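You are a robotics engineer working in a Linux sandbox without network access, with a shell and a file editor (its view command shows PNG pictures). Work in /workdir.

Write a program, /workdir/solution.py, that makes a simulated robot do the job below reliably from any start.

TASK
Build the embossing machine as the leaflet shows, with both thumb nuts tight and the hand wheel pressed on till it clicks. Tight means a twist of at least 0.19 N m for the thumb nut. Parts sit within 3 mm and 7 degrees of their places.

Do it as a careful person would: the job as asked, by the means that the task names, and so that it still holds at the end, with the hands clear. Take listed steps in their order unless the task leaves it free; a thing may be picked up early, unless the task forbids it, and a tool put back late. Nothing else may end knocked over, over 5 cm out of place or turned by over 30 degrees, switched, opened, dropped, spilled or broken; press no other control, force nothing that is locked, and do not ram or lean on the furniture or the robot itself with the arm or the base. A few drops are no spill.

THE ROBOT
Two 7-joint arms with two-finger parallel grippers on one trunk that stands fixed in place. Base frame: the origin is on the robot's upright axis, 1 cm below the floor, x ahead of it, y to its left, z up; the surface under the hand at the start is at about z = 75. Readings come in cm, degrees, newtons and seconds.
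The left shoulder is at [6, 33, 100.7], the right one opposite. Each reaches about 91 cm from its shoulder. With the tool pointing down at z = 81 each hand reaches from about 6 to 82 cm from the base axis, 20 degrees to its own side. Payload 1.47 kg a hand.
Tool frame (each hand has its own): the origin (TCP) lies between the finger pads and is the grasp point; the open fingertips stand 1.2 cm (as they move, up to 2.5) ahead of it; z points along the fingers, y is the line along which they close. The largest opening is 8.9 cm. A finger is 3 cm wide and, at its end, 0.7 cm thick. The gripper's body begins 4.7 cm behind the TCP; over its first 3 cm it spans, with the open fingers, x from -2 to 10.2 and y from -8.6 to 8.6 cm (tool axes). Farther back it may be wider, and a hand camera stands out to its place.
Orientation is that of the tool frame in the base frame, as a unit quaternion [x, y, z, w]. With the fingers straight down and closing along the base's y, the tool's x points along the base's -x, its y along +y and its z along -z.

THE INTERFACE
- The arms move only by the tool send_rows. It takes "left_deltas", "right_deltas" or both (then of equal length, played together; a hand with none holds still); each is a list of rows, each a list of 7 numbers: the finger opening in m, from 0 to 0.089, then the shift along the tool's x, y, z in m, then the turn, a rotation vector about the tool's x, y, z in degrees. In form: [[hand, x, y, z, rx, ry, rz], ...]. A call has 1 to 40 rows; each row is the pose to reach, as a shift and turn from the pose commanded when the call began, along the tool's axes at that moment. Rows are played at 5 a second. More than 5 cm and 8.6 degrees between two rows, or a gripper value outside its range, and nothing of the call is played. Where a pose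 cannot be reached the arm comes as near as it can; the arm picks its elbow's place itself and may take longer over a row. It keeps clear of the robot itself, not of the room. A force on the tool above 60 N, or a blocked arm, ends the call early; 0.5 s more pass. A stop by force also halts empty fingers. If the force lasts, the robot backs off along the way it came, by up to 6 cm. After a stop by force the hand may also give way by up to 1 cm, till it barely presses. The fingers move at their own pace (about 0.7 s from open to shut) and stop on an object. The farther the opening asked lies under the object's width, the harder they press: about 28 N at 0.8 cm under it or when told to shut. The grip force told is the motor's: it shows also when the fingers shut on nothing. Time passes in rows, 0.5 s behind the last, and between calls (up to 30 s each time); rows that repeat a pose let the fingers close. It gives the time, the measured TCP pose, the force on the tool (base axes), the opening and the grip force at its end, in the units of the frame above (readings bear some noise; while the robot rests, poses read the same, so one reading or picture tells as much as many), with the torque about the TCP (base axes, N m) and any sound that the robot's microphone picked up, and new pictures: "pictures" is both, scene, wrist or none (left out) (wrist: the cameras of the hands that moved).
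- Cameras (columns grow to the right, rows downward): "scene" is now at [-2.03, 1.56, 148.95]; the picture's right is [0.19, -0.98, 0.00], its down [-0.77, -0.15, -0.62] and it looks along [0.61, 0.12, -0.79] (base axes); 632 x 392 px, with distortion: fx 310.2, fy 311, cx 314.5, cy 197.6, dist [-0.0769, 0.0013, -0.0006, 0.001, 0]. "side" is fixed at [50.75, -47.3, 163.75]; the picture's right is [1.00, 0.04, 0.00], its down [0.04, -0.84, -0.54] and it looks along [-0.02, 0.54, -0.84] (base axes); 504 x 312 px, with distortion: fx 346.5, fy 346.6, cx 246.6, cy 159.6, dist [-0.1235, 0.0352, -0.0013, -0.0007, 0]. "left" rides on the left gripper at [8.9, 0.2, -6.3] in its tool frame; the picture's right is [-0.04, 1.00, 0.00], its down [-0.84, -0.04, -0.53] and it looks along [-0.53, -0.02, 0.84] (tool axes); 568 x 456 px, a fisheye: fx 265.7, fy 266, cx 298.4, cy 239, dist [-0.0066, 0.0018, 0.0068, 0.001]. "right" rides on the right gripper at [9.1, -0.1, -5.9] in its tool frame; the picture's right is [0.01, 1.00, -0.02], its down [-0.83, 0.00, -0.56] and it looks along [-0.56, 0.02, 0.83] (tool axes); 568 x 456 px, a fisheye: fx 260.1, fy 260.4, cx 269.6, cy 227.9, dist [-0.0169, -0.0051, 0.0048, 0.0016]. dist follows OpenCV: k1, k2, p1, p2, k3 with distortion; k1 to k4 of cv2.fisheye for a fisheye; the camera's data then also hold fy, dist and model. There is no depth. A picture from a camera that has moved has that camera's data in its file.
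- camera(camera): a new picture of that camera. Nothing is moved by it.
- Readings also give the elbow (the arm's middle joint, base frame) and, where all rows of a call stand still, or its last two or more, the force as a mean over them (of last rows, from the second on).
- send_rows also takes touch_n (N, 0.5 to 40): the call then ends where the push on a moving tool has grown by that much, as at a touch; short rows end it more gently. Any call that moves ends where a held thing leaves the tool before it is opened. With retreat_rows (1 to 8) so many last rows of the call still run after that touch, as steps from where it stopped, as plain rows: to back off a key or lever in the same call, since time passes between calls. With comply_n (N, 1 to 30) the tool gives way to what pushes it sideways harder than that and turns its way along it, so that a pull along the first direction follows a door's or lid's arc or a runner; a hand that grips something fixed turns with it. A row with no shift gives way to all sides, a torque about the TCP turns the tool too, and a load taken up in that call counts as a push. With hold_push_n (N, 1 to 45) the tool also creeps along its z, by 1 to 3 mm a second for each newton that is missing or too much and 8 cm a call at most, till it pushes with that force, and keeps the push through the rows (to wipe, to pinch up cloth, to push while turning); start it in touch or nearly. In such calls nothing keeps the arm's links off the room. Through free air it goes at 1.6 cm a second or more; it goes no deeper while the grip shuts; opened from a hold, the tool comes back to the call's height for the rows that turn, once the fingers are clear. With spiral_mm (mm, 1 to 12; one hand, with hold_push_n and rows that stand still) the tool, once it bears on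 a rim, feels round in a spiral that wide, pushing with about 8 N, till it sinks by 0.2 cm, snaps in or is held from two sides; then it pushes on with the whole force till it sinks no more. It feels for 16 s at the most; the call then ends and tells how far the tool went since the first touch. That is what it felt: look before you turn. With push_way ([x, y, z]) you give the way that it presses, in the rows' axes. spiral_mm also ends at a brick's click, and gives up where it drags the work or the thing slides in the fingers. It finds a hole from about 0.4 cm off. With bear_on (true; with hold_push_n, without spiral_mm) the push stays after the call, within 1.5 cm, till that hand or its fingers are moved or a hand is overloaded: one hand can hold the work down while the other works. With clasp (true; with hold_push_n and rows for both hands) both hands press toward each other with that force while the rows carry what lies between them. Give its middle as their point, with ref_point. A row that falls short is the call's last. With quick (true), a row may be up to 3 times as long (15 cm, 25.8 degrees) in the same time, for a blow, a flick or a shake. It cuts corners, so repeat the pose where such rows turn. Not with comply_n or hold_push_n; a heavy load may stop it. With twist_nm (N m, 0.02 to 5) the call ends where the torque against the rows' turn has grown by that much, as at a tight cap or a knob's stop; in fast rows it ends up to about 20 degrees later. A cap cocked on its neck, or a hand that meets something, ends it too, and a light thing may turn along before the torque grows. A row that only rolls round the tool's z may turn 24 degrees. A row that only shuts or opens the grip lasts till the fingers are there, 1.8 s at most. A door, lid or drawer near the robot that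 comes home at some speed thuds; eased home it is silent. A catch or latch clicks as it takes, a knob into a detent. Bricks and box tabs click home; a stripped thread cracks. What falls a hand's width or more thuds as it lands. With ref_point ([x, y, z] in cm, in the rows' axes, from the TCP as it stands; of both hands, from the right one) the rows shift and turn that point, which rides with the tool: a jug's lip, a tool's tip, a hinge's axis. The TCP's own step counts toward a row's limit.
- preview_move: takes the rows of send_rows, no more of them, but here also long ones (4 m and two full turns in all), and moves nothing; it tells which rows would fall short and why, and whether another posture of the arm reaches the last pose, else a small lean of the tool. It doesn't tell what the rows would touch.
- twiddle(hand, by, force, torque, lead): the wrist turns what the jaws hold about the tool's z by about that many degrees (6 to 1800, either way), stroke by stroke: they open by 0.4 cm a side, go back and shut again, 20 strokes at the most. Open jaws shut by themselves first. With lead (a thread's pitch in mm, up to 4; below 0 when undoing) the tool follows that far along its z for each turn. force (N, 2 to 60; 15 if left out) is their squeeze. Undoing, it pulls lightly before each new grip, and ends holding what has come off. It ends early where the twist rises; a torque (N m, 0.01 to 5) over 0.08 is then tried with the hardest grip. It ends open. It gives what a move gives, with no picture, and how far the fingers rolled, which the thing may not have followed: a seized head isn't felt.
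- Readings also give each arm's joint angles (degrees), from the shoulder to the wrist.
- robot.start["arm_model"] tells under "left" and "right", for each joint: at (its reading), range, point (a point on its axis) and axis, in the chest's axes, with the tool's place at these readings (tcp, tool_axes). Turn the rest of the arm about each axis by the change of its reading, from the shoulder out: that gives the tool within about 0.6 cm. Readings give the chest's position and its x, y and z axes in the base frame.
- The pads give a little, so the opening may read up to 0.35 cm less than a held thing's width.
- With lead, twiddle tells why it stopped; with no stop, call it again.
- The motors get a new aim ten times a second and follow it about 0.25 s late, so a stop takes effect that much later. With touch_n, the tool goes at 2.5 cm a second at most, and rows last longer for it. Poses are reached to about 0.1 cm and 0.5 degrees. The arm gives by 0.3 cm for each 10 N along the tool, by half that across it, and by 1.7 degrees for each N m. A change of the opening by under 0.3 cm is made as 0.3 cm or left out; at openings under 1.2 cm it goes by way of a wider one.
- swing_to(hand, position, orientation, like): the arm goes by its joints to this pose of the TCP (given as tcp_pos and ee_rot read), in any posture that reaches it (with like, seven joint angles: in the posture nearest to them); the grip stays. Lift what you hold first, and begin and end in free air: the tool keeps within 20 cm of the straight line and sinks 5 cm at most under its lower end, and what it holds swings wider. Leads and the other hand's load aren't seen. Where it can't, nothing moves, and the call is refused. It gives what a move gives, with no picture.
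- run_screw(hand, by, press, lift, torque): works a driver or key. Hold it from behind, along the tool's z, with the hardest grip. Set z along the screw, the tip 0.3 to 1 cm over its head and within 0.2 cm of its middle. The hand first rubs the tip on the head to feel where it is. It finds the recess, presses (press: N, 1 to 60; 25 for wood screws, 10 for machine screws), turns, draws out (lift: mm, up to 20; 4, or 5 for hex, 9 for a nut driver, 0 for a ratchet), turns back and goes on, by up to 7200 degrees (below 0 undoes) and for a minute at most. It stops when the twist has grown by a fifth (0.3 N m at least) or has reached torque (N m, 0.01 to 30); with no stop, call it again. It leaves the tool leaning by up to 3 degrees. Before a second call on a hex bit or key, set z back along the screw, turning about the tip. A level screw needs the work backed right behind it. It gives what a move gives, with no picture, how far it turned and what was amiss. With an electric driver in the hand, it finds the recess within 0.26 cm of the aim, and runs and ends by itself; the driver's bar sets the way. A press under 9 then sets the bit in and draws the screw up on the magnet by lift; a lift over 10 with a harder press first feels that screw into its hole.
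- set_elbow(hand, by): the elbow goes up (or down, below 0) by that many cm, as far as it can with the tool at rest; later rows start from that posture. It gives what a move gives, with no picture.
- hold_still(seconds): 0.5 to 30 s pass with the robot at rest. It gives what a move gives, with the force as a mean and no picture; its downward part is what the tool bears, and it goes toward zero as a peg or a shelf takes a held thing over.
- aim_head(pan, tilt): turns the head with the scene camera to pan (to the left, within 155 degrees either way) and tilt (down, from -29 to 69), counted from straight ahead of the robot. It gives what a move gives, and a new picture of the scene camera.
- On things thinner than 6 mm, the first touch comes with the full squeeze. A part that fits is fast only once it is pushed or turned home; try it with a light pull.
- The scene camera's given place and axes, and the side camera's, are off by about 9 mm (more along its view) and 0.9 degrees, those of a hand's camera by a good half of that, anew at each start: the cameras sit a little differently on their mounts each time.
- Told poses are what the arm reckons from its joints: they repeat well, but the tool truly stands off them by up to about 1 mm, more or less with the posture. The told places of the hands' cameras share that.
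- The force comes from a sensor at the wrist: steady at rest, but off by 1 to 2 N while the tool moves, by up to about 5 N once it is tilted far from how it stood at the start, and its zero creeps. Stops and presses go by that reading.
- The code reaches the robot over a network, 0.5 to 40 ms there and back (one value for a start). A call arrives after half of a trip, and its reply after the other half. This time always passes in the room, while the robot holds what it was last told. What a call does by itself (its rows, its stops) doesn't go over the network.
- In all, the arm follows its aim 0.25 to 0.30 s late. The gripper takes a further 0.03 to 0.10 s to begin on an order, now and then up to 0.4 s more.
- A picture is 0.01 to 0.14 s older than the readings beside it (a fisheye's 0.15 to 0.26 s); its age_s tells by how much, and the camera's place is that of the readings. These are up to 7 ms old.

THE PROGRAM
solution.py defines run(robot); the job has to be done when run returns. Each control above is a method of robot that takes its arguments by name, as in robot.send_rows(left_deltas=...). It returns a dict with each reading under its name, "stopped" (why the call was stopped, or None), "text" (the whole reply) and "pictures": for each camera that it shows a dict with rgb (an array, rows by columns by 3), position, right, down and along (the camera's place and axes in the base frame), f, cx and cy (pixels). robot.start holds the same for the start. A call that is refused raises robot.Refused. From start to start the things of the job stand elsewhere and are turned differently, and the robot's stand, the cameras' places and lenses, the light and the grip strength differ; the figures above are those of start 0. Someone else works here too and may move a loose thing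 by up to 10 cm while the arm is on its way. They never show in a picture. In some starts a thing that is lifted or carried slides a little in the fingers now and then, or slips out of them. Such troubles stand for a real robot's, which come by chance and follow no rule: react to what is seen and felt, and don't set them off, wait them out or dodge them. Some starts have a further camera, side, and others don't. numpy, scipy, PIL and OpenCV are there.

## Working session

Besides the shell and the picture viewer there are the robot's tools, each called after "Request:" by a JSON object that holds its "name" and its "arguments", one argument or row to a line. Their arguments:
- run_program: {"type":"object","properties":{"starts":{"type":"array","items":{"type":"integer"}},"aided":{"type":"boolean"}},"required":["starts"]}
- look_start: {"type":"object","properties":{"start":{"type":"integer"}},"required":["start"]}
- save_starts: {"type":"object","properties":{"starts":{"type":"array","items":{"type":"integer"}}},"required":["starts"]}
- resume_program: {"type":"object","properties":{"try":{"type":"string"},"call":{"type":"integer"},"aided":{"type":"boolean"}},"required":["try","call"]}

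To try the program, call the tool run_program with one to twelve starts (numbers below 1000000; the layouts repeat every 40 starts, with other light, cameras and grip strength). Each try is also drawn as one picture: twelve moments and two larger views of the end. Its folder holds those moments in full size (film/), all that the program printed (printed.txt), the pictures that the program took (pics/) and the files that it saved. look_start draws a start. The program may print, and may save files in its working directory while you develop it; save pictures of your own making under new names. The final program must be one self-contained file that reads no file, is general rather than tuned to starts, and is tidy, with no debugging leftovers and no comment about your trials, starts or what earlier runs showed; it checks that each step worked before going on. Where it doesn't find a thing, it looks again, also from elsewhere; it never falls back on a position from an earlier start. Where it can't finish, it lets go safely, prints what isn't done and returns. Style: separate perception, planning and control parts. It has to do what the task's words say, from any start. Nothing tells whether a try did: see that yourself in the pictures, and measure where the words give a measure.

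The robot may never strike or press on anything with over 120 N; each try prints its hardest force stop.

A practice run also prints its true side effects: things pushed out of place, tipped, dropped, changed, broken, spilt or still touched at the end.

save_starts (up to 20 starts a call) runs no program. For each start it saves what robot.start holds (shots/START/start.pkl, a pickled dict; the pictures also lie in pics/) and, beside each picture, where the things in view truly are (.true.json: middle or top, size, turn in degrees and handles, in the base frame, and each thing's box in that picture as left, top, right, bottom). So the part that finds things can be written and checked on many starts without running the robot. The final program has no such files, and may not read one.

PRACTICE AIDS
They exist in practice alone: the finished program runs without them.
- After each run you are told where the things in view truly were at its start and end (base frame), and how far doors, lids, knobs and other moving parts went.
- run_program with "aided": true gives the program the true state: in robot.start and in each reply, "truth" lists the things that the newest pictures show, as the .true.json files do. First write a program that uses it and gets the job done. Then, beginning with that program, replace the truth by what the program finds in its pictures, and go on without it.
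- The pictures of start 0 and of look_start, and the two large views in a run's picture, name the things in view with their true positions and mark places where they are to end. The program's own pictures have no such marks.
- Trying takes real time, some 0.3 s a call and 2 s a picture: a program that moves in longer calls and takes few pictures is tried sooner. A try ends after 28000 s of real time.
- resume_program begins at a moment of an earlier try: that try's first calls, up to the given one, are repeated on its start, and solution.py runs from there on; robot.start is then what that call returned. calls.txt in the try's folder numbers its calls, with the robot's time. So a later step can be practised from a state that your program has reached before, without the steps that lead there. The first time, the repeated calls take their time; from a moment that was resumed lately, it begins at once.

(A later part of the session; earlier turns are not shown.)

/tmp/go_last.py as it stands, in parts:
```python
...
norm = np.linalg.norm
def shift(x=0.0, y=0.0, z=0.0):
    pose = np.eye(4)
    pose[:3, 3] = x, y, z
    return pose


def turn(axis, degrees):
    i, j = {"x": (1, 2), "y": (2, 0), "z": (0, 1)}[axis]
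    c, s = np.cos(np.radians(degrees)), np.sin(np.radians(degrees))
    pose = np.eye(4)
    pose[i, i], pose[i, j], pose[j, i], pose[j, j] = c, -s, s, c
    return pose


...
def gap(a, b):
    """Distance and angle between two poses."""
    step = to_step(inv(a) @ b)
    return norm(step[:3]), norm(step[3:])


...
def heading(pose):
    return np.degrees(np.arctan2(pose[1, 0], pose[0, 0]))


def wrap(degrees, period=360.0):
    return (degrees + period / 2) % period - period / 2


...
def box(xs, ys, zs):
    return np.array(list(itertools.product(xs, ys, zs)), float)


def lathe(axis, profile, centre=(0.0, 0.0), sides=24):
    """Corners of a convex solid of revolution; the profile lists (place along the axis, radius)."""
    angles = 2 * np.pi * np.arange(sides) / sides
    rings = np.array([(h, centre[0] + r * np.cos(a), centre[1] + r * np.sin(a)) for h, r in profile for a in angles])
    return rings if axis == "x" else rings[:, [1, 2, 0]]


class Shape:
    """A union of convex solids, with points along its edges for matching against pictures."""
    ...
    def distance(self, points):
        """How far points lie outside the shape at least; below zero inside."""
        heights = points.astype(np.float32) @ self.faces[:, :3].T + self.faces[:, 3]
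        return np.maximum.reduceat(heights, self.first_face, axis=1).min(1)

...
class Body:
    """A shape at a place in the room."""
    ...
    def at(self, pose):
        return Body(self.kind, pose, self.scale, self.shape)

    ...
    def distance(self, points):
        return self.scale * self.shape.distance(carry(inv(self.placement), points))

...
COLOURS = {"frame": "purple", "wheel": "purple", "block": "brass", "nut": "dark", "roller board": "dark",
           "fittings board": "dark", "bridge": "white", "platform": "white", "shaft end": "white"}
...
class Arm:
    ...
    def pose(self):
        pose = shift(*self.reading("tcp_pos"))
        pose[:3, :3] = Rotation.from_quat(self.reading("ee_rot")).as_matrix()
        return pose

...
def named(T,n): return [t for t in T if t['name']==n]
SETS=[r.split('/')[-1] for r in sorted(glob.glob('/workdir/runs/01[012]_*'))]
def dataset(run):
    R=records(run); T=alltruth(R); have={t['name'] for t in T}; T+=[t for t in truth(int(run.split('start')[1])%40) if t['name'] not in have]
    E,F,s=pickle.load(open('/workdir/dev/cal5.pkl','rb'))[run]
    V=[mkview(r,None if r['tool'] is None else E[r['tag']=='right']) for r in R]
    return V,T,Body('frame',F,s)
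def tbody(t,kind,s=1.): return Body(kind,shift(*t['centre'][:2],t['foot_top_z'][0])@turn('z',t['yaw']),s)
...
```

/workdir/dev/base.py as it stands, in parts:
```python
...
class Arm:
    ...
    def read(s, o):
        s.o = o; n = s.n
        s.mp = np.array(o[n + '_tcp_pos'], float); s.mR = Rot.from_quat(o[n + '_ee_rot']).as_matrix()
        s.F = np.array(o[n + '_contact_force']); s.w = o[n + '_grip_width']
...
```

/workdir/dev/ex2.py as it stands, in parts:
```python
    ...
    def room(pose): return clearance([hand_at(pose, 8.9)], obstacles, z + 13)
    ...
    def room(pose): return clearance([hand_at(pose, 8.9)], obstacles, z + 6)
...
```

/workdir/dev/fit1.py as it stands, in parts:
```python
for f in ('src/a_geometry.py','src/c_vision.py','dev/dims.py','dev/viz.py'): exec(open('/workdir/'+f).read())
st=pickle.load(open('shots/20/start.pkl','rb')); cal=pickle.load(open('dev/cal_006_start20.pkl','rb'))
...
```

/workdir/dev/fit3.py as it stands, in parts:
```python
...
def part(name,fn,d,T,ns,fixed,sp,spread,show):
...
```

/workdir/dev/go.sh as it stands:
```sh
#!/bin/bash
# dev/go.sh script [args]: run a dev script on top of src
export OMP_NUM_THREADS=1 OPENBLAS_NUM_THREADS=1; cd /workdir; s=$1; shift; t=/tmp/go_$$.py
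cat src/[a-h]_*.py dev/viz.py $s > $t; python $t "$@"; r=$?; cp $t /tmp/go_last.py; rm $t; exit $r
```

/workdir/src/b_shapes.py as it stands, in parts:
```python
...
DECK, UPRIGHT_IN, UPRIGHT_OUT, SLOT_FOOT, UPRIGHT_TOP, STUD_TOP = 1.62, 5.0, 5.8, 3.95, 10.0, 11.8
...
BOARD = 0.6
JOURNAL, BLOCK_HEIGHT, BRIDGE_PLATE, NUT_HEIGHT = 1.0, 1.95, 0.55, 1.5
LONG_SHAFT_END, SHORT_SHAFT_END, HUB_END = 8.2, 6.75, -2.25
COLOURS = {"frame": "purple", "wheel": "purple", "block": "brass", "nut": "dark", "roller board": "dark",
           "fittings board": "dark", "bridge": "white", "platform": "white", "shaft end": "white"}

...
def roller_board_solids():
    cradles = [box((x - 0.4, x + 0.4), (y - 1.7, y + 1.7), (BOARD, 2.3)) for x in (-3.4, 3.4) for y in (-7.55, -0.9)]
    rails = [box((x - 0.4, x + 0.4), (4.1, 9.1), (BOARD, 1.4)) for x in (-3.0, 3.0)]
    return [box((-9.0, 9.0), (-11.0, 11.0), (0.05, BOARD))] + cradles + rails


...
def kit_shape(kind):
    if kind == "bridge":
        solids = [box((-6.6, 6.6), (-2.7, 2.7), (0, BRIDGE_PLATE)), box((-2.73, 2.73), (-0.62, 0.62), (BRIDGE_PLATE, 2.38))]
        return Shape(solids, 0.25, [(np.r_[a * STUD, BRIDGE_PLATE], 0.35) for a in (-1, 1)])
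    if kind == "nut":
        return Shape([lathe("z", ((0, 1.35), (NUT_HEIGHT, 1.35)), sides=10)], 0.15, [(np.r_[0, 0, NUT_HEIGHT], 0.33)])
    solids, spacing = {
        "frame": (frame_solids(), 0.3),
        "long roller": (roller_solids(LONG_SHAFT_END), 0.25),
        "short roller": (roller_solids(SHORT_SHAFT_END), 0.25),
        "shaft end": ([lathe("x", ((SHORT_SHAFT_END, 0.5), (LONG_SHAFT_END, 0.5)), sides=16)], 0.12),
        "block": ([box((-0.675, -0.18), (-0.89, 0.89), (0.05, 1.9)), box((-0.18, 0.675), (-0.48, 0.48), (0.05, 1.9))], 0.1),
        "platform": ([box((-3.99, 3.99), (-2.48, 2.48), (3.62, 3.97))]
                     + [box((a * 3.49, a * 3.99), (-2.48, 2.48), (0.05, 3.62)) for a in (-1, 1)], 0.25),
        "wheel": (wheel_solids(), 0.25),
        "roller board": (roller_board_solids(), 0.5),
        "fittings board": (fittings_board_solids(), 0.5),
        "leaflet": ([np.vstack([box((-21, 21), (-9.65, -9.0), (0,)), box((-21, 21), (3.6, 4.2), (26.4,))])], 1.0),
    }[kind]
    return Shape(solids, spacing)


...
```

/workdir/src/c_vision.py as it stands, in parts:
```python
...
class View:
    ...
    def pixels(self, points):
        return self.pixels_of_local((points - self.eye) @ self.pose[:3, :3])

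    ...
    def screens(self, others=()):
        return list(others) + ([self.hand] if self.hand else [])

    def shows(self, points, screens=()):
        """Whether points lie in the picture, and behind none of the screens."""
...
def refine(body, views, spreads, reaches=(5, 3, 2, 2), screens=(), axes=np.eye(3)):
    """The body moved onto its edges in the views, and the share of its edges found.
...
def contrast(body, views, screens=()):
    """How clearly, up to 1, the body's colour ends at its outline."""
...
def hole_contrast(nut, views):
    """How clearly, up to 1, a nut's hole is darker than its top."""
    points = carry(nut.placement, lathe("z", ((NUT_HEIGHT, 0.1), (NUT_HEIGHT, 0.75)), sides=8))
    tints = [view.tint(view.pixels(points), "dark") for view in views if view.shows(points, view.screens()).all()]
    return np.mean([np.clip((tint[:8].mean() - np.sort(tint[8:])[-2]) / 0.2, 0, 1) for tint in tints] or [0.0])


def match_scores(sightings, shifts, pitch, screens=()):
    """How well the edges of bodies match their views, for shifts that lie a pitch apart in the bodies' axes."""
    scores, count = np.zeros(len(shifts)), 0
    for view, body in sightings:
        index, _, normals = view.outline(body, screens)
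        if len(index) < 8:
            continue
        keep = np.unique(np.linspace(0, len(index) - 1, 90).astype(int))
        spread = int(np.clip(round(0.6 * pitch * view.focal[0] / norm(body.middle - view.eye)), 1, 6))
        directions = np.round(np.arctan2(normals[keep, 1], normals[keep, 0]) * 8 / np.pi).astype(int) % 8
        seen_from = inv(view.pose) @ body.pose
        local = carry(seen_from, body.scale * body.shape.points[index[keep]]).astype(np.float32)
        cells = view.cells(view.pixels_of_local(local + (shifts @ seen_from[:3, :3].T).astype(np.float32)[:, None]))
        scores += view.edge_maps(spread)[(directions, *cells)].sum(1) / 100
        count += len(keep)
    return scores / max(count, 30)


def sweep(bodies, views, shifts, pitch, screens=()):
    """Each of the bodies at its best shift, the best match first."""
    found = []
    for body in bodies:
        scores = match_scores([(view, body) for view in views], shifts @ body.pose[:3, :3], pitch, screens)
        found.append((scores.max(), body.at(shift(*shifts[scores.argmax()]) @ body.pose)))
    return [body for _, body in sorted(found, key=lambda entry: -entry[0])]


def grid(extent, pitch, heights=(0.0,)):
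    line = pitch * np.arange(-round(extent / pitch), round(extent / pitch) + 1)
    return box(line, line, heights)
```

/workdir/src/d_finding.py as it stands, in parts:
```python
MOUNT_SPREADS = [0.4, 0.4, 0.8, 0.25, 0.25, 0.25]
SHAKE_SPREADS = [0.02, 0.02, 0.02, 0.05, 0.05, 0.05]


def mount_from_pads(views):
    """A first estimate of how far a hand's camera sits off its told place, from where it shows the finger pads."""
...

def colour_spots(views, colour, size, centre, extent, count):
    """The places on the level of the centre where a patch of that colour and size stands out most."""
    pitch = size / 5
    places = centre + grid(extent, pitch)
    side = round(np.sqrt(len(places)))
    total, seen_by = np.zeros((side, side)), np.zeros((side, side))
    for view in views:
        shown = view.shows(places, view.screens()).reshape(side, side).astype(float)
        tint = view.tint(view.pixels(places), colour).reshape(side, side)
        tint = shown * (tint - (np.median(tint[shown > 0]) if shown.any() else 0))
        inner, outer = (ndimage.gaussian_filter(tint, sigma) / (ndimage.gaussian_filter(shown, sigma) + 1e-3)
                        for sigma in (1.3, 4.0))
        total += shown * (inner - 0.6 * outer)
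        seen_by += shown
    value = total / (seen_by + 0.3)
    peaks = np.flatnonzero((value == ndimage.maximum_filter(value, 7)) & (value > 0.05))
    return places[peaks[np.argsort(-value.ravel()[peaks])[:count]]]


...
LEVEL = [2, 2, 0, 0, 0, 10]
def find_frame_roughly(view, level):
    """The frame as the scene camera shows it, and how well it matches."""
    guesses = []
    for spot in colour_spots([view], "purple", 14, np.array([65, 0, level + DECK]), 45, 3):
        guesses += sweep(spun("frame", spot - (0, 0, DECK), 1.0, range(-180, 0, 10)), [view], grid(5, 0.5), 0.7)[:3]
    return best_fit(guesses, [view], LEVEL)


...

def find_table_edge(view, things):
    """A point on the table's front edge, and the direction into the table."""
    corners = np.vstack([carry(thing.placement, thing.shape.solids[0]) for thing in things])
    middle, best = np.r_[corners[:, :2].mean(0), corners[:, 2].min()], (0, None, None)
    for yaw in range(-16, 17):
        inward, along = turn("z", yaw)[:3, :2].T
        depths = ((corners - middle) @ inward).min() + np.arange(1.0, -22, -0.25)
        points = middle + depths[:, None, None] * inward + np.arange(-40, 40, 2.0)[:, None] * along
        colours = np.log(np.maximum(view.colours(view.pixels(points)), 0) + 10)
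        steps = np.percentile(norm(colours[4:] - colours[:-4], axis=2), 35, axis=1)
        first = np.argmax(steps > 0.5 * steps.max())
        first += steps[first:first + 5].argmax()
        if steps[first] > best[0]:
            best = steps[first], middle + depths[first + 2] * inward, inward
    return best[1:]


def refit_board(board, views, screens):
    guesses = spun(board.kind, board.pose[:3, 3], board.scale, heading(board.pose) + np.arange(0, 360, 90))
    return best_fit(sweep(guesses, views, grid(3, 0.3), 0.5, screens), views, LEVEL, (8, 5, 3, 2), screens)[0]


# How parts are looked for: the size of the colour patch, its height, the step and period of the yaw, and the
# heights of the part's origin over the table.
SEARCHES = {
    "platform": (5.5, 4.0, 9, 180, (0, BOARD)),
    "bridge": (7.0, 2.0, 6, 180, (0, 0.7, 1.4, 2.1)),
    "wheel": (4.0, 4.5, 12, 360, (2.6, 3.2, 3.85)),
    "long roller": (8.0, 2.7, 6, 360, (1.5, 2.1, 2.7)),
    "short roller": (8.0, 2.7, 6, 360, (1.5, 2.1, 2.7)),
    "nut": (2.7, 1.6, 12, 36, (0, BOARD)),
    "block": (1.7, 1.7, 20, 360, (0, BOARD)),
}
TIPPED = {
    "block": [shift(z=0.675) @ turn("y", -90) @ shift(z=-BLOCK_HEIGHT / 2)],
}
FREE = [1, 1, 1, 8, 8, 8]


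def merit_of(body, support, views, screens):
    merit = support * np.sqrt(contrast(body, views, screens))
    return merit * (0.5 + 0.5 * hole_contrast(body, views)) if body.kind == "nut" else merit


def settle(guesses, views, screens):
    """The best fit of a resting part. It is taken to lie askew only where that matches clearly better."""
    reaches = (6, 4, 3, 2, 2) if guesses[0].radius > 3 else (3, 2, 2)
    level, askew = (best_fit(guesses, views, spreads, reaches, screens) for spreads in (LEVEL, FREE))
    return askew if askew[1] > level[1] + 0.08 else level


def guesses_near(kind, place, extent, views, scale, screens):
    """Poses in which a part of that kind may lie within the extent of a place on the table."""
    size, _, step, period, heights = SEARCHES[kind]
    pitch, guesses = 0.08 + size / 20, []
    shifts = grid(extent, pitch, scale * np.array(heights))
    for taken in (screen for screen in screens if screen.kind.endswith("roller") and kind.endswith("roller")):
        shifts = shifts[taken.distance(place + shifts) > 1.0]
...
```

View /workdir/dev/m.png

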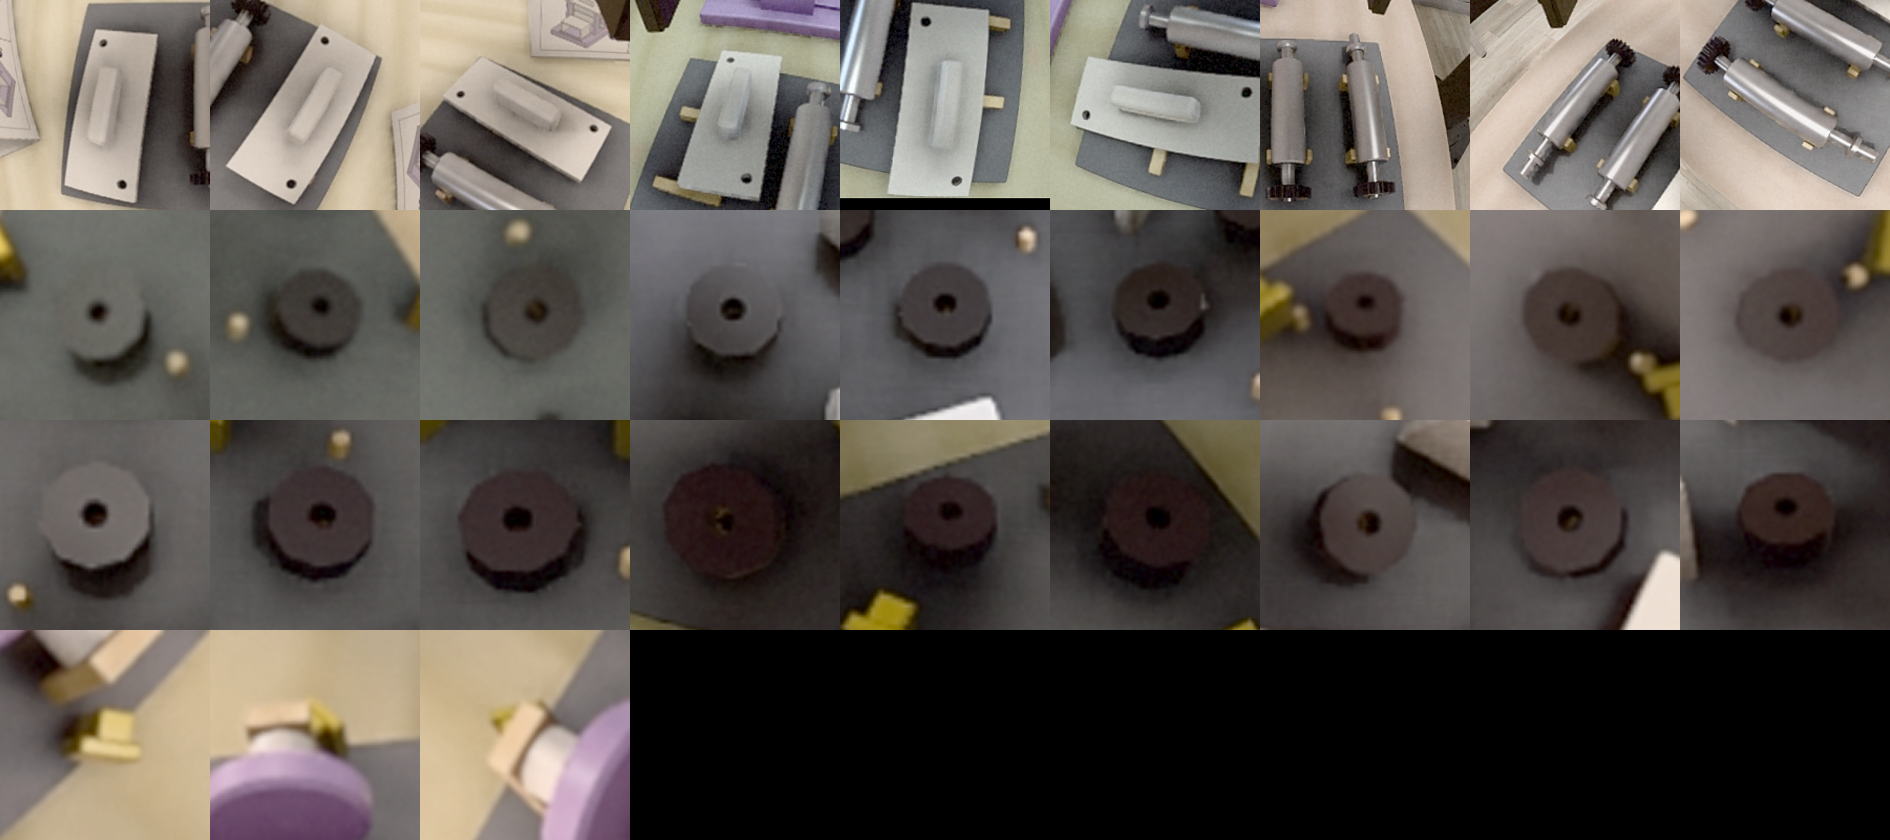

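```bash
cd /workdir && python - <<'EOF'
s=open('src/b_shapes.py').read()
s=s.replace('''        "shaft end": ([lathe("x", ((SHORT_SHAFT_END, 0.5), (LONG_SHAFT_END, 0.5)), sides=16)], 0.12),
''','').replace(''', "shaft end": "white"}''','''}''')
s=s.replace('''    solids, spacing = {''','''    if kind == "shaft end":
        shape = Shape([lathe("x", ((SHORT_SHAFT_END, 0.5), (LONG_SHAFT_END, 0.5)), sides=16)], 0.1)
        shape.sharp[:] = False
        shape.watched = shape.points[:, 0] > SHORT_SHAFT_END + 0.3
        return shape
    solids, spacing = {''')
s=s.replace('''    cradles = [box((x - 0.4, x + 0.4), (y - 1.7, y + 1.7), (BOARD, 2.3)) for x in (-3.4, 3.4) for y in (-7.55, -0.9)]''','''    cradles = [box((x - 0.4, x + 0.4), (y + side * 1.2, y + side * 1.8), (BOARD, 2.2))
               for x in (-3.4, 3.4) for y in (-7.55, -0.9) for side in (-1, 1)]''')
open('src/b_shapes.py','w').write(s)

s=open('src/c_vision.py').read()
old=s[s.index('def sweep('):s.index('def grid(')]
s=s.replace(old,'''def sweep(bodies, views, shifts, pitch, screens=(), count=1, apart=2.0):
    """Tries the bodies at all shifts. For so many of the best places, lists the three bodies that match best there."""
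    scores = np.array([match_scores([(view, body) for view in views], shifts @ body.pose[:3, :3], pitch, screens)
                       for body in bodies])
    places = []
    while len(places) < count and np.isfinite(scores).any():
        near = norm(shifts - shifts[scores.max(0).argmax()], axis=1) < apart
        there = np.where(near, scores, -np.inf)
        places.append([bodies[k].at(shift(*shifts[there[k].argmax()]) @ bodies[k].pose)
                       for k in np.argsort(-there.max(1))[:3]])
        scores[:, near] = -np.inf
    return places


''')
open('src/c_vision.py','w').write(s)

s=open('src/d_finding.py').read()
head=s[:s.index('def colour_spots')]
edge=s[s.index('def find_table_edge'):s.index('def refit_board')]
s=head+'''def colour_map(views, colour, size, centre, extent, pitch, screens=()):
    """Places round the centre, and how much a patch of that colour and size stands out at each."""
    places = centre + grid(extent, pitch)
    side = round(np.sqrt(len(places)))
    total, seen_by = np.zeros((side, side)), np.zeros((side, side))
    for view in views:
        shown = view.shows(places, view.screens(screens)).reshape(side, side).astype(float)
        tint = view.tint(view.pixels(places), colour).reshape(side, side)
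        tint = shown * (tint - (np.median(tint[shown > 0]) if shown.any() else 0))
        inner, outer = (ndimage.gaussian_filter(tint, sigma) / (ndimage.gaussian_filter(shown, sigma) + 1e-3)
                        for sigma in (0.26 * size / pitch, 0.8 * size / pitch))
        total += shown * (inner - 0.6 * outer)
        seen_by += shown
    return places, np.where(seen_by > 0, total / (seen_by + 0.3), -np.inf)


def colour_spots(view, colour, size, centre, extent, count):
    places, value = colour_map([view], colour, size, centre, extent, size / 5)
    peaks = np.flatnonzero((value == ndimage.maximum_filter(value, 7)) & (value > 0.05))
    return places[peaks[np.argsort(-value.ravel()[peaks])[:count]]]


def spun(kind, place, scale, yaws, rest=np.eye(4)):
    return [Body(kind, shift(*place) @ turn("z", yaw) @ rest, scale) for yaw in yaws]


def merit_of(body, support, views, screens):
    merit = support * np.sqrt(contrast(body, views, screens))
    return support * hole_contrast(body, views) if body.kind == "nut" else merit


def best_fit(bodies, views, spreads, reaches=(5, 3, 2, 2), screens=()):
    """The best of some guesses after each was moved onto its edges, and how well it matches (up to 1)."""
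    fits = [refine(body, views, spreads, reaches, screens) for body in bodies]
    return max(((body, merit_of(body, support, views, screens)) for body, support in fits),
               key=lambda fit: fit[1], default=(None, 0.0))


def find_frame_roughly(view, level):
    """The frame as the scene camera shows it, and how well it matches."""
    guesses = []
    for spot in colour_spots(view, "purple", 14, np.array([65, 0, level + DECK]), 45, 3):
        guesses += sweep(spun("frame", spot - (0, 0, DECK), 1.0, range(-180, 0, 10)), [view], grid(5, 0.5), 0.7)[0]
    return best_fit(guesses, [view], LEVEL)


def find_boards(view, frame):
    """The two dark boards on which the kit is laid out, and how well the poorer one matches."""
    fits = {"roller board": [], "fittings board": []}
    for spot in colour_spots(view, "dark", 16, frame.pose[:3, 3], 42, 6):
        for kind, found in fits.items():
            guesses = sweep(spun(kind, spot, frame.scale, range(-180, 0, 6)), [view], grid(7, 0.5), 0.7, [frame])[0]
            found.append(best_fit(guesses, [view], LEVEL, screens=[frame]))
    pairs = [(a, b) for a, b in itertools.product(*fits.values()) if gap(a[0].pose, b[0].pose)[0] > 17]
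    a, b = max(pairs, key=lambda pair: pair[0][1] + pair[1][1], default=[(None, 0.0)] * 2)
    return [a[0], b[0]], min(a[1], b[1])


def find_leaflet(view, frame):
    """The leaflet, which stands behind the kit, and how well it matches."""
    guesses = spun("leaflet", frame.pose[:3, 3] + (30, 0, 0), 1.0, range(-135, -44, 4))
    return best_fit(sum(sweep(guesses, [view], grid(24, 1.0), 1.4, count=2), []), [view], LEVEL, screens=[frame])


'''+edge+'''def refit_board(board, views, screens):
    guesses = spun(board.kind, board.pose[:3, 3], board.scale, heading(board.pose) + np.arange(0, 360, 90))
    guesses = [sweep([guess], views, grid(3, 0.3), 0.5, screens)[0][0] for guess in guesses]
    return best_fit(guesses, views, LEVEL, (8, 5, 3, 2), screens)[0]


# How parts are looked for: the colour, size and height of the patch that they show, the step and the period of
# their yaw, and the heights of their origin over the ground.
SEARCHES = {
    "platform": ("white", 5.5, 3.7, 9, 180, (0,)),
    "bridge": ("white", 7.0, 1.3, 6, 180, (0.1, 0.8, 1.5)),
    "wheel": ("purple", 4.0, 3.9, 12, 360, (2.6, 3.25)),
    "short roller": ("white", 5.0, 2.4, 6, 360, (1.5, 2.1)),
    "nut": ("dark", 2.7, 1.0, 18, 36, (0,)),
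    "block": ("brass", 1.7, 1.1, 18, 360, (0,)),
}
TIPPED = {
    "block": [shift(z=0.675) @ turn("y", -90) @ shift(z=-BLOCK_HEIGHT / 2)],
}


def settle(guesses, views, screens):
    """The best fit of a resting part. It is taken to lie askew only where that matches clearly better."""
    reaches = (6, 4, 3, 2, 2) if guesses[0].radius > 3 else (3, 2, 2)
    level, askew = (best_fit(guesses, views, spreads, reaches, screens) for spreads in (LEVEL, FREE))
    return askew if askew[1] > level[1] + (0.03 if guesses[0].radius > 3 else 0.1) else level


def overlap(a, b):
    """Whether two bodies claim the same room."""
    return a.kind == b.kind and norm(a.middle - b.middle) < 0.5 * a.radius or (b.distance(a.probes) < -0.1).mean() > 0.15


def find_parts(kind, count, views, centre, extent, boards, others, effort=1):
    """So many matches of a part round a place on the table, apart from the others, with their merits."""
    colour, size, height, step, period, heights = SEARCHES[kind]
    scale, pitch = boards[0].scale, 0.08 + size / 20
    guesses = [guess for rest in [np.eye(4)] + TIPPED.get(kind, [])
               for guess in spun(kind, centre, scale, range(0, period, step), shift(*(scale - 1) * rest[:3, 3]) @ rest)]
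    places, value = colour_map(views, colour, size, centre + (0, 0, BOARD + height), extent, pitch, others)
    places = places[np.argsort(-value.ravel())[:effort * 60000 // (len(guesses) * len(heights))]]
    places[:, 2] = centre[2] + BOARD / 2
    places[:, 2] = centre[2] + BOARD * scale * np.any([board.distance(places) < 0 for board in boards], axis=0)
    shifts = np.vstack([places - centre + (0, 0, scale * above) for above in heights])
    peaks = sweep(guesses, views, shifts, 1.3 * pitch, count=(2 + effort) * count + 1, apart=0.7 * size)
    found = []
    for body, merit in sorted((settle(peak, views, others + boards) for peak in peaks), key=lambda fit: -fit[1]):
        if not any(overlap(body, other) for other in others + [other for other, _ in found]):
            found.append((body, merit))
    return found


def shaft_end_merit(roller, views, screens):
    """How clearly a roller shows the longer shaft that takes the hand wheel."""
    return refine(Body("shaft end", roller.pose, roller.scale), views, [0.01, 0.01, 0, 0, 0, 0], (2,), screens)[1]


'''
s=s.replace("SHAKE_SPREADS = [0.02, 0.02, 0.02, 0.05, 0.05, 0.05]\n","SHAKE_SPREADS = [0.02, 0.02, 0.02, 0.05, 0.05, 0.05]\nLEVEL = [2, 2, 0, 0, 0, 10]\nFREE = [1, 1, 1, 8, 8, 8]\n")
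open('src/d_finding.py','w').write(s)
EOF
cat > dev/t6.py <<'EOF'
NM={'platform':'feed platform','bridge':'top bridge','wheel':'hand wheel','nut':'thumb nut','block':'bearing block'}
for run in [r for r in SETS if len(sys.argv)<2 or r[9:] in sys.argv[1:]]:
    V,T,F=dataset(run); z=F.pose[2,3]; print(run[9:],end=' '); t0=time.time()
    for bk,vs,kinds in (('roller board',V[6:9],(('bridge',1),('short roller',2))),('fittings board',V[12:15],(('platform',2),('wheel',1),('block',4),('nut',2)))):
        t=named(T,bk)[0]; B=refit_board(Body(bk,shift(t['centre'][0]+1,t['centre'][1]-.7,z)@turn('z',t['yaw']+91),F.scale),vs,[F]); oth=[F,tbody(named(T,'embosser leaflet')[0],'leaflet')]
        if abs(wrap(heading(B.pose)-t['yaw']))>2: print('BOARD',heading(B.pose)-t['yaw'],end=' ')
        for k,n in kinds:
            fs=find_parts(k,n,vs,B.pose[:3,3],20,[B],oth); s=''
            for b,m in fs[:n+1]:
                if k=='short roller':
                    e=shaft_end_merit(b,vs,oth); s+=f' ({e:.2f})'
                    if e>.35: b=Body('long roller',b.pose,b.scale)
                d=min(norm(b.middle-t['centre']) for t in named(T,NM.get(k,b.kind))); s+=f' {m:.2f}'+(f'/{d:.1f}' if d<1 else 'x')
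            print(f'|{k[:3]}{s}'.replace(' 0.',' .').replace('/0.','/.'),end='',flush=True); oth+=[b for b,m in fs[:n]]
    print(f' {time.time()-t0:.0f}s')
EOF
time (dev/go.sh dev/t6.py 1 15 0 12 14 5 2 > /tmp/o1 & dev/go.sh dev/t6.py 3 4 7 10 11 13 17 > /tmp/o2; wait); cat /tmp/o1 /tmp/o2
```

```text
1 |bri .78/.4 .19x|sho (0.13) .29x (0.00) .21x (0.00) .19x|pla .77/.2 .62/.2 .15x|whe .66/.2 .06x|blo .68/.3 .62/.3 .58/.3 .35/.9 .19x|nut .75/.3 .65/.3 .24x 12s
15 |bri .79/.1 .31x|sho (0.14) .30x (0.11) .25x (0.20) .16x|pla .78/.2 .75/.2 .11x|whe .64/.0 .10x|blo .42/.6 .38/.5 .38x .38/.3 .33/.2|nut .79/.1 .74/.1 .20x 12s
0 |bri .76/.2 .17x|sho (0.33) .42x (0.07) .36x (0.00) .29x|pla .82/.1 .71/.1 .14x|whe .75/.2 .27x|blo .61/.1 .59/.1 .59/.1 .57/.2 .33x|nut .80/.1 .73/.1 .21x 12s
12 |bri .81/.1 .15x|sho (0.02) .36x (0.02) .29x (0.01) .27x|pla .77/.2 .57/.1 .10x|whe .42/.1 .09x|blo .52/.2 .51/.0 .45/.0 .34/.6 .16x|nut .61/.2 .59/.1 .25x 11s
14 |bri .57/.2 .25x|sho (0.37) .46/.3 (0.00) .32x (0.21) .20x|pla .83/.1 .76/.1 .17x|whe .60/.2 .02x|blo .67/.1 .64/.1 .57/.2 .38/.3 .23x|nut .78/.1 .66/.1 .44x 12s
2 |bri .76/.1 .50x|sho (0.03) .28x (0.19) .24x (0.26) .22x|pla .74/.1 .74/.1 .14x|whe .67/.1 .12x|blo .62/.1 .53/.0 .29/.4 .27/.4 .19x|nut .77/.1 .73/.1 .00x 11s
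5 |bri .78/.2 .17x|sho (0.40) .57/.3 (0.47) .32x (0.03) .25x|pla .56/.2 .54/.2 .18x|whe .56/.2 .20x|blo .52/.1 .48/.1 .45/.1 .26x .23/.5|nut .70/.2 .61/.1 .11x 12s
10 |bri .38/.8 .25x|sho (0.08) .37x (0.34) .35x (0.00) .29x|pla .69/.0 .57/.0 .06x|whe .55/.1 .07x|blo .58/.1 .58/.1 .55/.1 .29/.4 .28/.8|nut .58/.1 .57/.0 .05x 12s
11 |bri .83/.1 .09x|sho (0.18) .37x (0.13) .28x (0.19) .25x|pla .63/.2 .53/.3 .11x|whe .44/.5 .04x|blo .60/.1 .48/.2 .44/.2 .43/.1 .25x|nut .58/.1 .43/.1 .14x 12s
13 |bri .78/.3 .28x|sho (0.62) .57/.3 (0.01) .33x (0.09) .31x|pla .68/.4 .58/.4 .16x|whe .50/.3 .05x|blo .59/.3 .52/.5 .43/.7 .34/.4 .32x|nut .84/.4 .73/.4 .23x 12s
17 |bri .61/.1 .25x|sho (0.24) .33x (0.10) .25x (0.00) .22x|pla .72/.2 .63/.1 .16x|whe .63/.1 .11x|blo .54/.2 .52/.2 .50/.2 .47/.2 .17x|nut .64/.1 .63/.2 .21x 12s
3 |bri .85/.2 .23x|sho (0.10) .50x (0.00) .30x (0.06) .20x|pla .76/.2 .67/.1 .14x|whe .57/.1 .09x|blo .65/.2 .63/.2 .53/.2 .52/.2 .25x|nut .66/.1 .64/.2 .12x 12s
4 |bri .84/.1 .19x|sho (0.56) .57/.2 (0.19) .30x (0.08) .29x|pla .75/.1 .75/.1 .21x|whe .67/.0 .10x|blo .69/.1 .66/.1 .62/.1 .37x .29x|nut .79/.1 .69/.1 .25x 12s
7 |bri .80/.2 .06x|sho (0.31) .38x (0.02) .22x (0.03) .17x|pla .79/.1 .78/.2 .13x|whe .63/.2 .05x|blo .59/.0 .50/.0 .42/.5 .34x .27x|nut .67/.1 .64/.0 .35x 12s
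real	1m25.093s
user	2m45.722s
sys	0m2.027s
```

```bash
cd /workdir && python - <<'EOF'
s=open('src/c_vision.py').read()
old=s[s.index('def sweep('):s.index('def grid(')]
s=s.replace(old,'''def sweep(bodies, views, shifts, pitch, screens=()):
    """Each of the bodies at the shift where it matches best, with its score, the best first."""
    found = []
    for body in bodies:
        scores = match_scores([(view, body) for view in views], shifts @ body.pose[:3, :3], pitch, screens)
        found.append((body.at(shift(*shifts[scores.argmax()]) @ body.pose), scores.max()))
    return ranked(found)


def ranked(fits):
    return sorted(fits, key=lambda fit: -fit[1])


def best_few(fits, count=3):
    return [body for body, _ in ranked(fits)[:count]]


''').replace("len(index) - 1, 90)","len(index) - 1, 70)")
open('src/c_vision.py','w').write(s)

s=open('src/d_finding.py').read()
s=s.replace('''def colour_map(views, colour, size, centre, extent, pitch, screens=()):
    """Places round the centre, and how much a patch of that colour and size stands out at each."""
    places = centre + grid(extent, pitch)''','''def colour_spots(views, colour, size, centre, extent, count, screens=()):
    """The places on the level of the centre where a patch of that colour and size stands out most."""
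    places = centre + grid(extent, size / 5)''').replace("(0.26 * size / pitch, 0.8 * size / pitch)","(1.3, 4.0)").replace('''    return places, np.where(seen_by > 0, total / (seen_by + 0.3), -np.inf)


def colour_spots(view, colour, size, centre, extent, count):
    places, value = colour_map([view], colour, size, centre, extent, size / 5)
''','''    value = total / (seen_by + 0.3)
''').replace('colour_spots(view, "','colour_spots([view], "')
s=s.replace('''guesses += sweep(spun("frame", spot - (0, 0, DECK), 1.0, range(-180, 0, 10)), [view], grid(5, 0.5), 0.7)[0]''','''guesses += best_few(sweep(spun("frame", spot - (0, 0, DECK), 1.0, range(-180, 0, 10)), [view], grid(5, 0.5), 0.7))''')
s=s.replace("0.7, [frame])[0]\n            found.append(best_fit(guesses,","0.7, [frame])\n            found.append(best_fit(best_few(guesses),")
s=s.replace("sum(sweep(guesses, [view], grid(24, 1.0), 1.4, count=2), [])","best_few(sweep(guesses, [view], grid(24, 1.0), 1.4), 5)")
s=s.replace("[sweep([guess], views, grid(3, 0.3), 0.5, screens)[0][0] for guess in guesses]","best_few(sweep(guesses, views, grid(3, 0.3), 0.5, screens), 4)")
old=s[s.index('# How parts are looked for'):s.index('TIPPED = ')]
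s=s.replace(old,'''# How parts are looked for: the size and height of the patch of colour that they show (none, where their colour
# tells too little), how far they may lie from its middle, the pitch of the search, the step and the period of
# their yaw, and the heights of their origin over the ground.
SEARCHES = {
    "platform": ((5.5, 3.7), 3.0, 0.35, 9, 180, (0,)),
    "bridge": ((7.0, 1.3), 5.4, 0.45, 6, 180, (0.1, 0.8, 1.5)),
    "wheel": ((4.0, 3.9), 2.1, 0.3, 12, 360, (2.6, 3.25)),
    "block": ((1.7, 1.1), 0.9, 0.15, 18, 360, (0,)),
    "nut": (None, 2.4, 0.2, 36, 36, (0,)),
    "short roller": (None, 3.0, 0.5, 8, 360, (1.5, 2.1)),
}
''')
old=s[s.index('def find_parts'):s.index('def shaft_end_merit')]
s=s.replace(old,'''def ground_under(places, boards):
    """How high over the table the ground is at places on the table."""
    on_board = [board.distance(places + (0, 0, BOARD / 2)) < 0 for board in boards]
    return BOARD * boards[0].scale * np.any(on_board, axis=0)


def find_parts(kind, count, views, centre, extent, boards, others):
    """The best matches of a part round a place on the table, apart from the others, with their merits."""
    patch, stray, pitch, step, period, heights = SEARCHES[kind]
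    scale, screens = boards[0].scale, others + boards
    if patch:
        above = (0, 0, BOARD + patch[1])
        spots = colour_spots(views, COLOURS[kind], patch[0], centre + above, extent, 2 * count + 3, others) - above
    else:
        spots = centre + grid(max(extent - stray, 0), 2 * stray)
    candidates = []
    for spot in spots:
        shifts, fits = grid(stray, pitch, scale * np.array(heights)), []
        shifts[:, 2] += ground_under(spot + shifts * (1, 1, 0), boards)
        for rest in [np.eye(4)] + TIPPED.get(kind, []):
            guesses = spun(kind, spot, scale, range(0, period, step), shift(*(scale - 1) * rest[:3, 3]) @ rest)
            fits += sweep(guesses, views, shifts, 1.3 * pitch, screens if stray < 1 else ())[:3]
        candidates.append((best_few(fits, 4), ranked(fits)[0][1]))
    found = []
    for body, merit in ranked(settle(guesses, views, screens) for guesses in best_few(candidates, 2 * count + 3)):
        if not any(overlap(body, other) for other in others + [other for other, _ in found]):
            found.append((body, merit))
    return found


''')
open('src/d_finding.py','w').write(s)
s=open('dev/t6.py').read()
s=s.replace("B.pose[:3,3],20,","B.pose[:3,3],9 if 'roller' in k else 20,")
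open('dev/t6.py','w').write(s)
EOF
time (dev/go.sh dev/t6.py 1 15 0 12 14 5 2 > /tmp/o1 & dev/go.sh dev/t6.py 3 4 7 10 11 13 17 > /tmp/o2; wait); cat /tmp/o1 /tmp/o2
```

```text
1 |bri .78/.4 .04x|sho (0.54) .59/.3 (0.01) .53/.3 (0.02) .27x|pla .77/.2 .63/.2 .14x|whe .67/.2 .16x|blo .68/.3 .65/.3 .58/.3 .57/.3 .20x|nut .77/.3 .67/.3 .00x 16s
15 |bri .79/.1 .39x|sho (0.38) .51/.2 (0.02) .38/.2 (0.00) .21x|pla .77/.2 .75/.2 .25x|whe .63/.0 .18x|blo .67/.2 .66/.2 .59/.1 .54/.1 .46x|nut .79/.1 .73/.1 .00x 16s
0 |bri .76/.2 .14x|sho (0.01) .52/.2 (0.33) .46x (0.00) .37x|pla .82/.1 .72/.1 .16x|whe .75/.2 .13x|blo .62/.1 .60/.2 .59/.1 .59/.1 .40x|nut .80/.1 .74/.1 .10x 16s
12 |bri .81/.1 .17x|sho (0.13) .54/.1 (0.26) .53x (0.14) .34x|pla .77/.2 .57/.1 .13x|whe .46/.2 .22x|blo .51/.0 .49/.1 .45/.1 .36/.4 .15x|nut .71/.3 .59/.2 .00x 17s
14 |bri .57/.2 .25x|sho (0.30) .48x (0.01) .44/.1 (0.00) .28x|pla .83/.1 .76/.1 .15x|whe .60/.2 .21x|blo .68/.1 .63/.1 .57/.2 .46/.4 .29x|nut .76/.1 .63/.1 .00x 17s
2 |bri .85x .76/.1|sho (0.05) .58/.1 (0.31) .56x (0.09) .29x|pla .74/.1 .74/.1 .15x|whe .67/.1 .09x|blo .63/.1 .59/.1 .54/.0 .28x .28/.4|nut .77/.1 .72/.1 .00x 17s
5 |bri .78/.2 .15x|sho (0.38) .58/.3 (0.02) .55/.4 (0.00) .25x|pla .56/.2 .50/.2 .23x|whe .53/.1 .30x|blo .52/.1 .52/.1 .50/.1 .48/.1 .26x|nut .62/.2 .61/.1 .02x 18s
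10 |bri .68/.2 .52x|sho (0.01) .54/.5 (0.14) .43x (0.06) .34x|pla .69/.0 .61/.2 .18x|whe .54/.1 .11x|blo .59/.1 .59/.1 .55/.0 .55/.1 .36x|nut .59/.0 .57/.1 .05x 16s
11 |bri .83/.1 .52x|sho (0.44) .53/.1 (0.08) .51/.2 (0.04) .31x|pla .62/.2 .54/.3 .11x|whe .42/.3 .21x|blo .65x .61/.1 .51/.2 .44/.3 .42/.1|nut .55/.1 .44/.1 .09x 16s
13 |bri .79/.3 .30x|sho (0.12) .61/.3 (0.60) .59/.3 (0.16) .40x|pla .69/.4 .57/.4 .17x|whe .52/.6 .13x|blo .64/.6 .58/.3 .52/.3 .52x .42/.6|nut .83/.4 .74/.4 .20x 16s
17 |bri .61/.1 .35x|sho (0.32) .49x (0.06) .48/.2 (0.16) .24x|pla .70/.2 .63/.1 .26x|whe .63/.1 .15x|blo .54/.2 .51/.2 .50/.2 .25/.7 .18x|nut .63/.2 .62/.1 .00x 17s
3 |bri .85/.2 .08x|sho (0.07) .61/.2 (0.40) .59/.2 (0.08) .51x|pla .73/.1 .67/.1 .09x|whe .57/.1 .12x|blo .67/.2 .66/.2 .53/.2 .50x .48/.2|nut .63/.1 .63/.2 .16x 17s
4 |bri .84/.1 .18x|sho (0.50) .59/.2 (0.08) .56/.2|pla .75/.1 .75/.1 .24x|whe .67/.0 .15x|blo .69/.1 .68/.1 .62/.1 .59/.1 .44x|nut .78/.1 .69/.1 .23x 18s
7 |bri .80/.2 .06x|sho (0.51) .65/.3 (0.06) .58/.2 (0.18) .47x|pla .79/.1 .78/.2 .18x|whe .62/.2 .10x|blo .63/.1 .62/.2 .58/.0 .51/.0 .30x|nut .65/.1 .64/.0 .03x 17s
real	1m59.848s
user	3m55.317s
sys	0m0.501s
```

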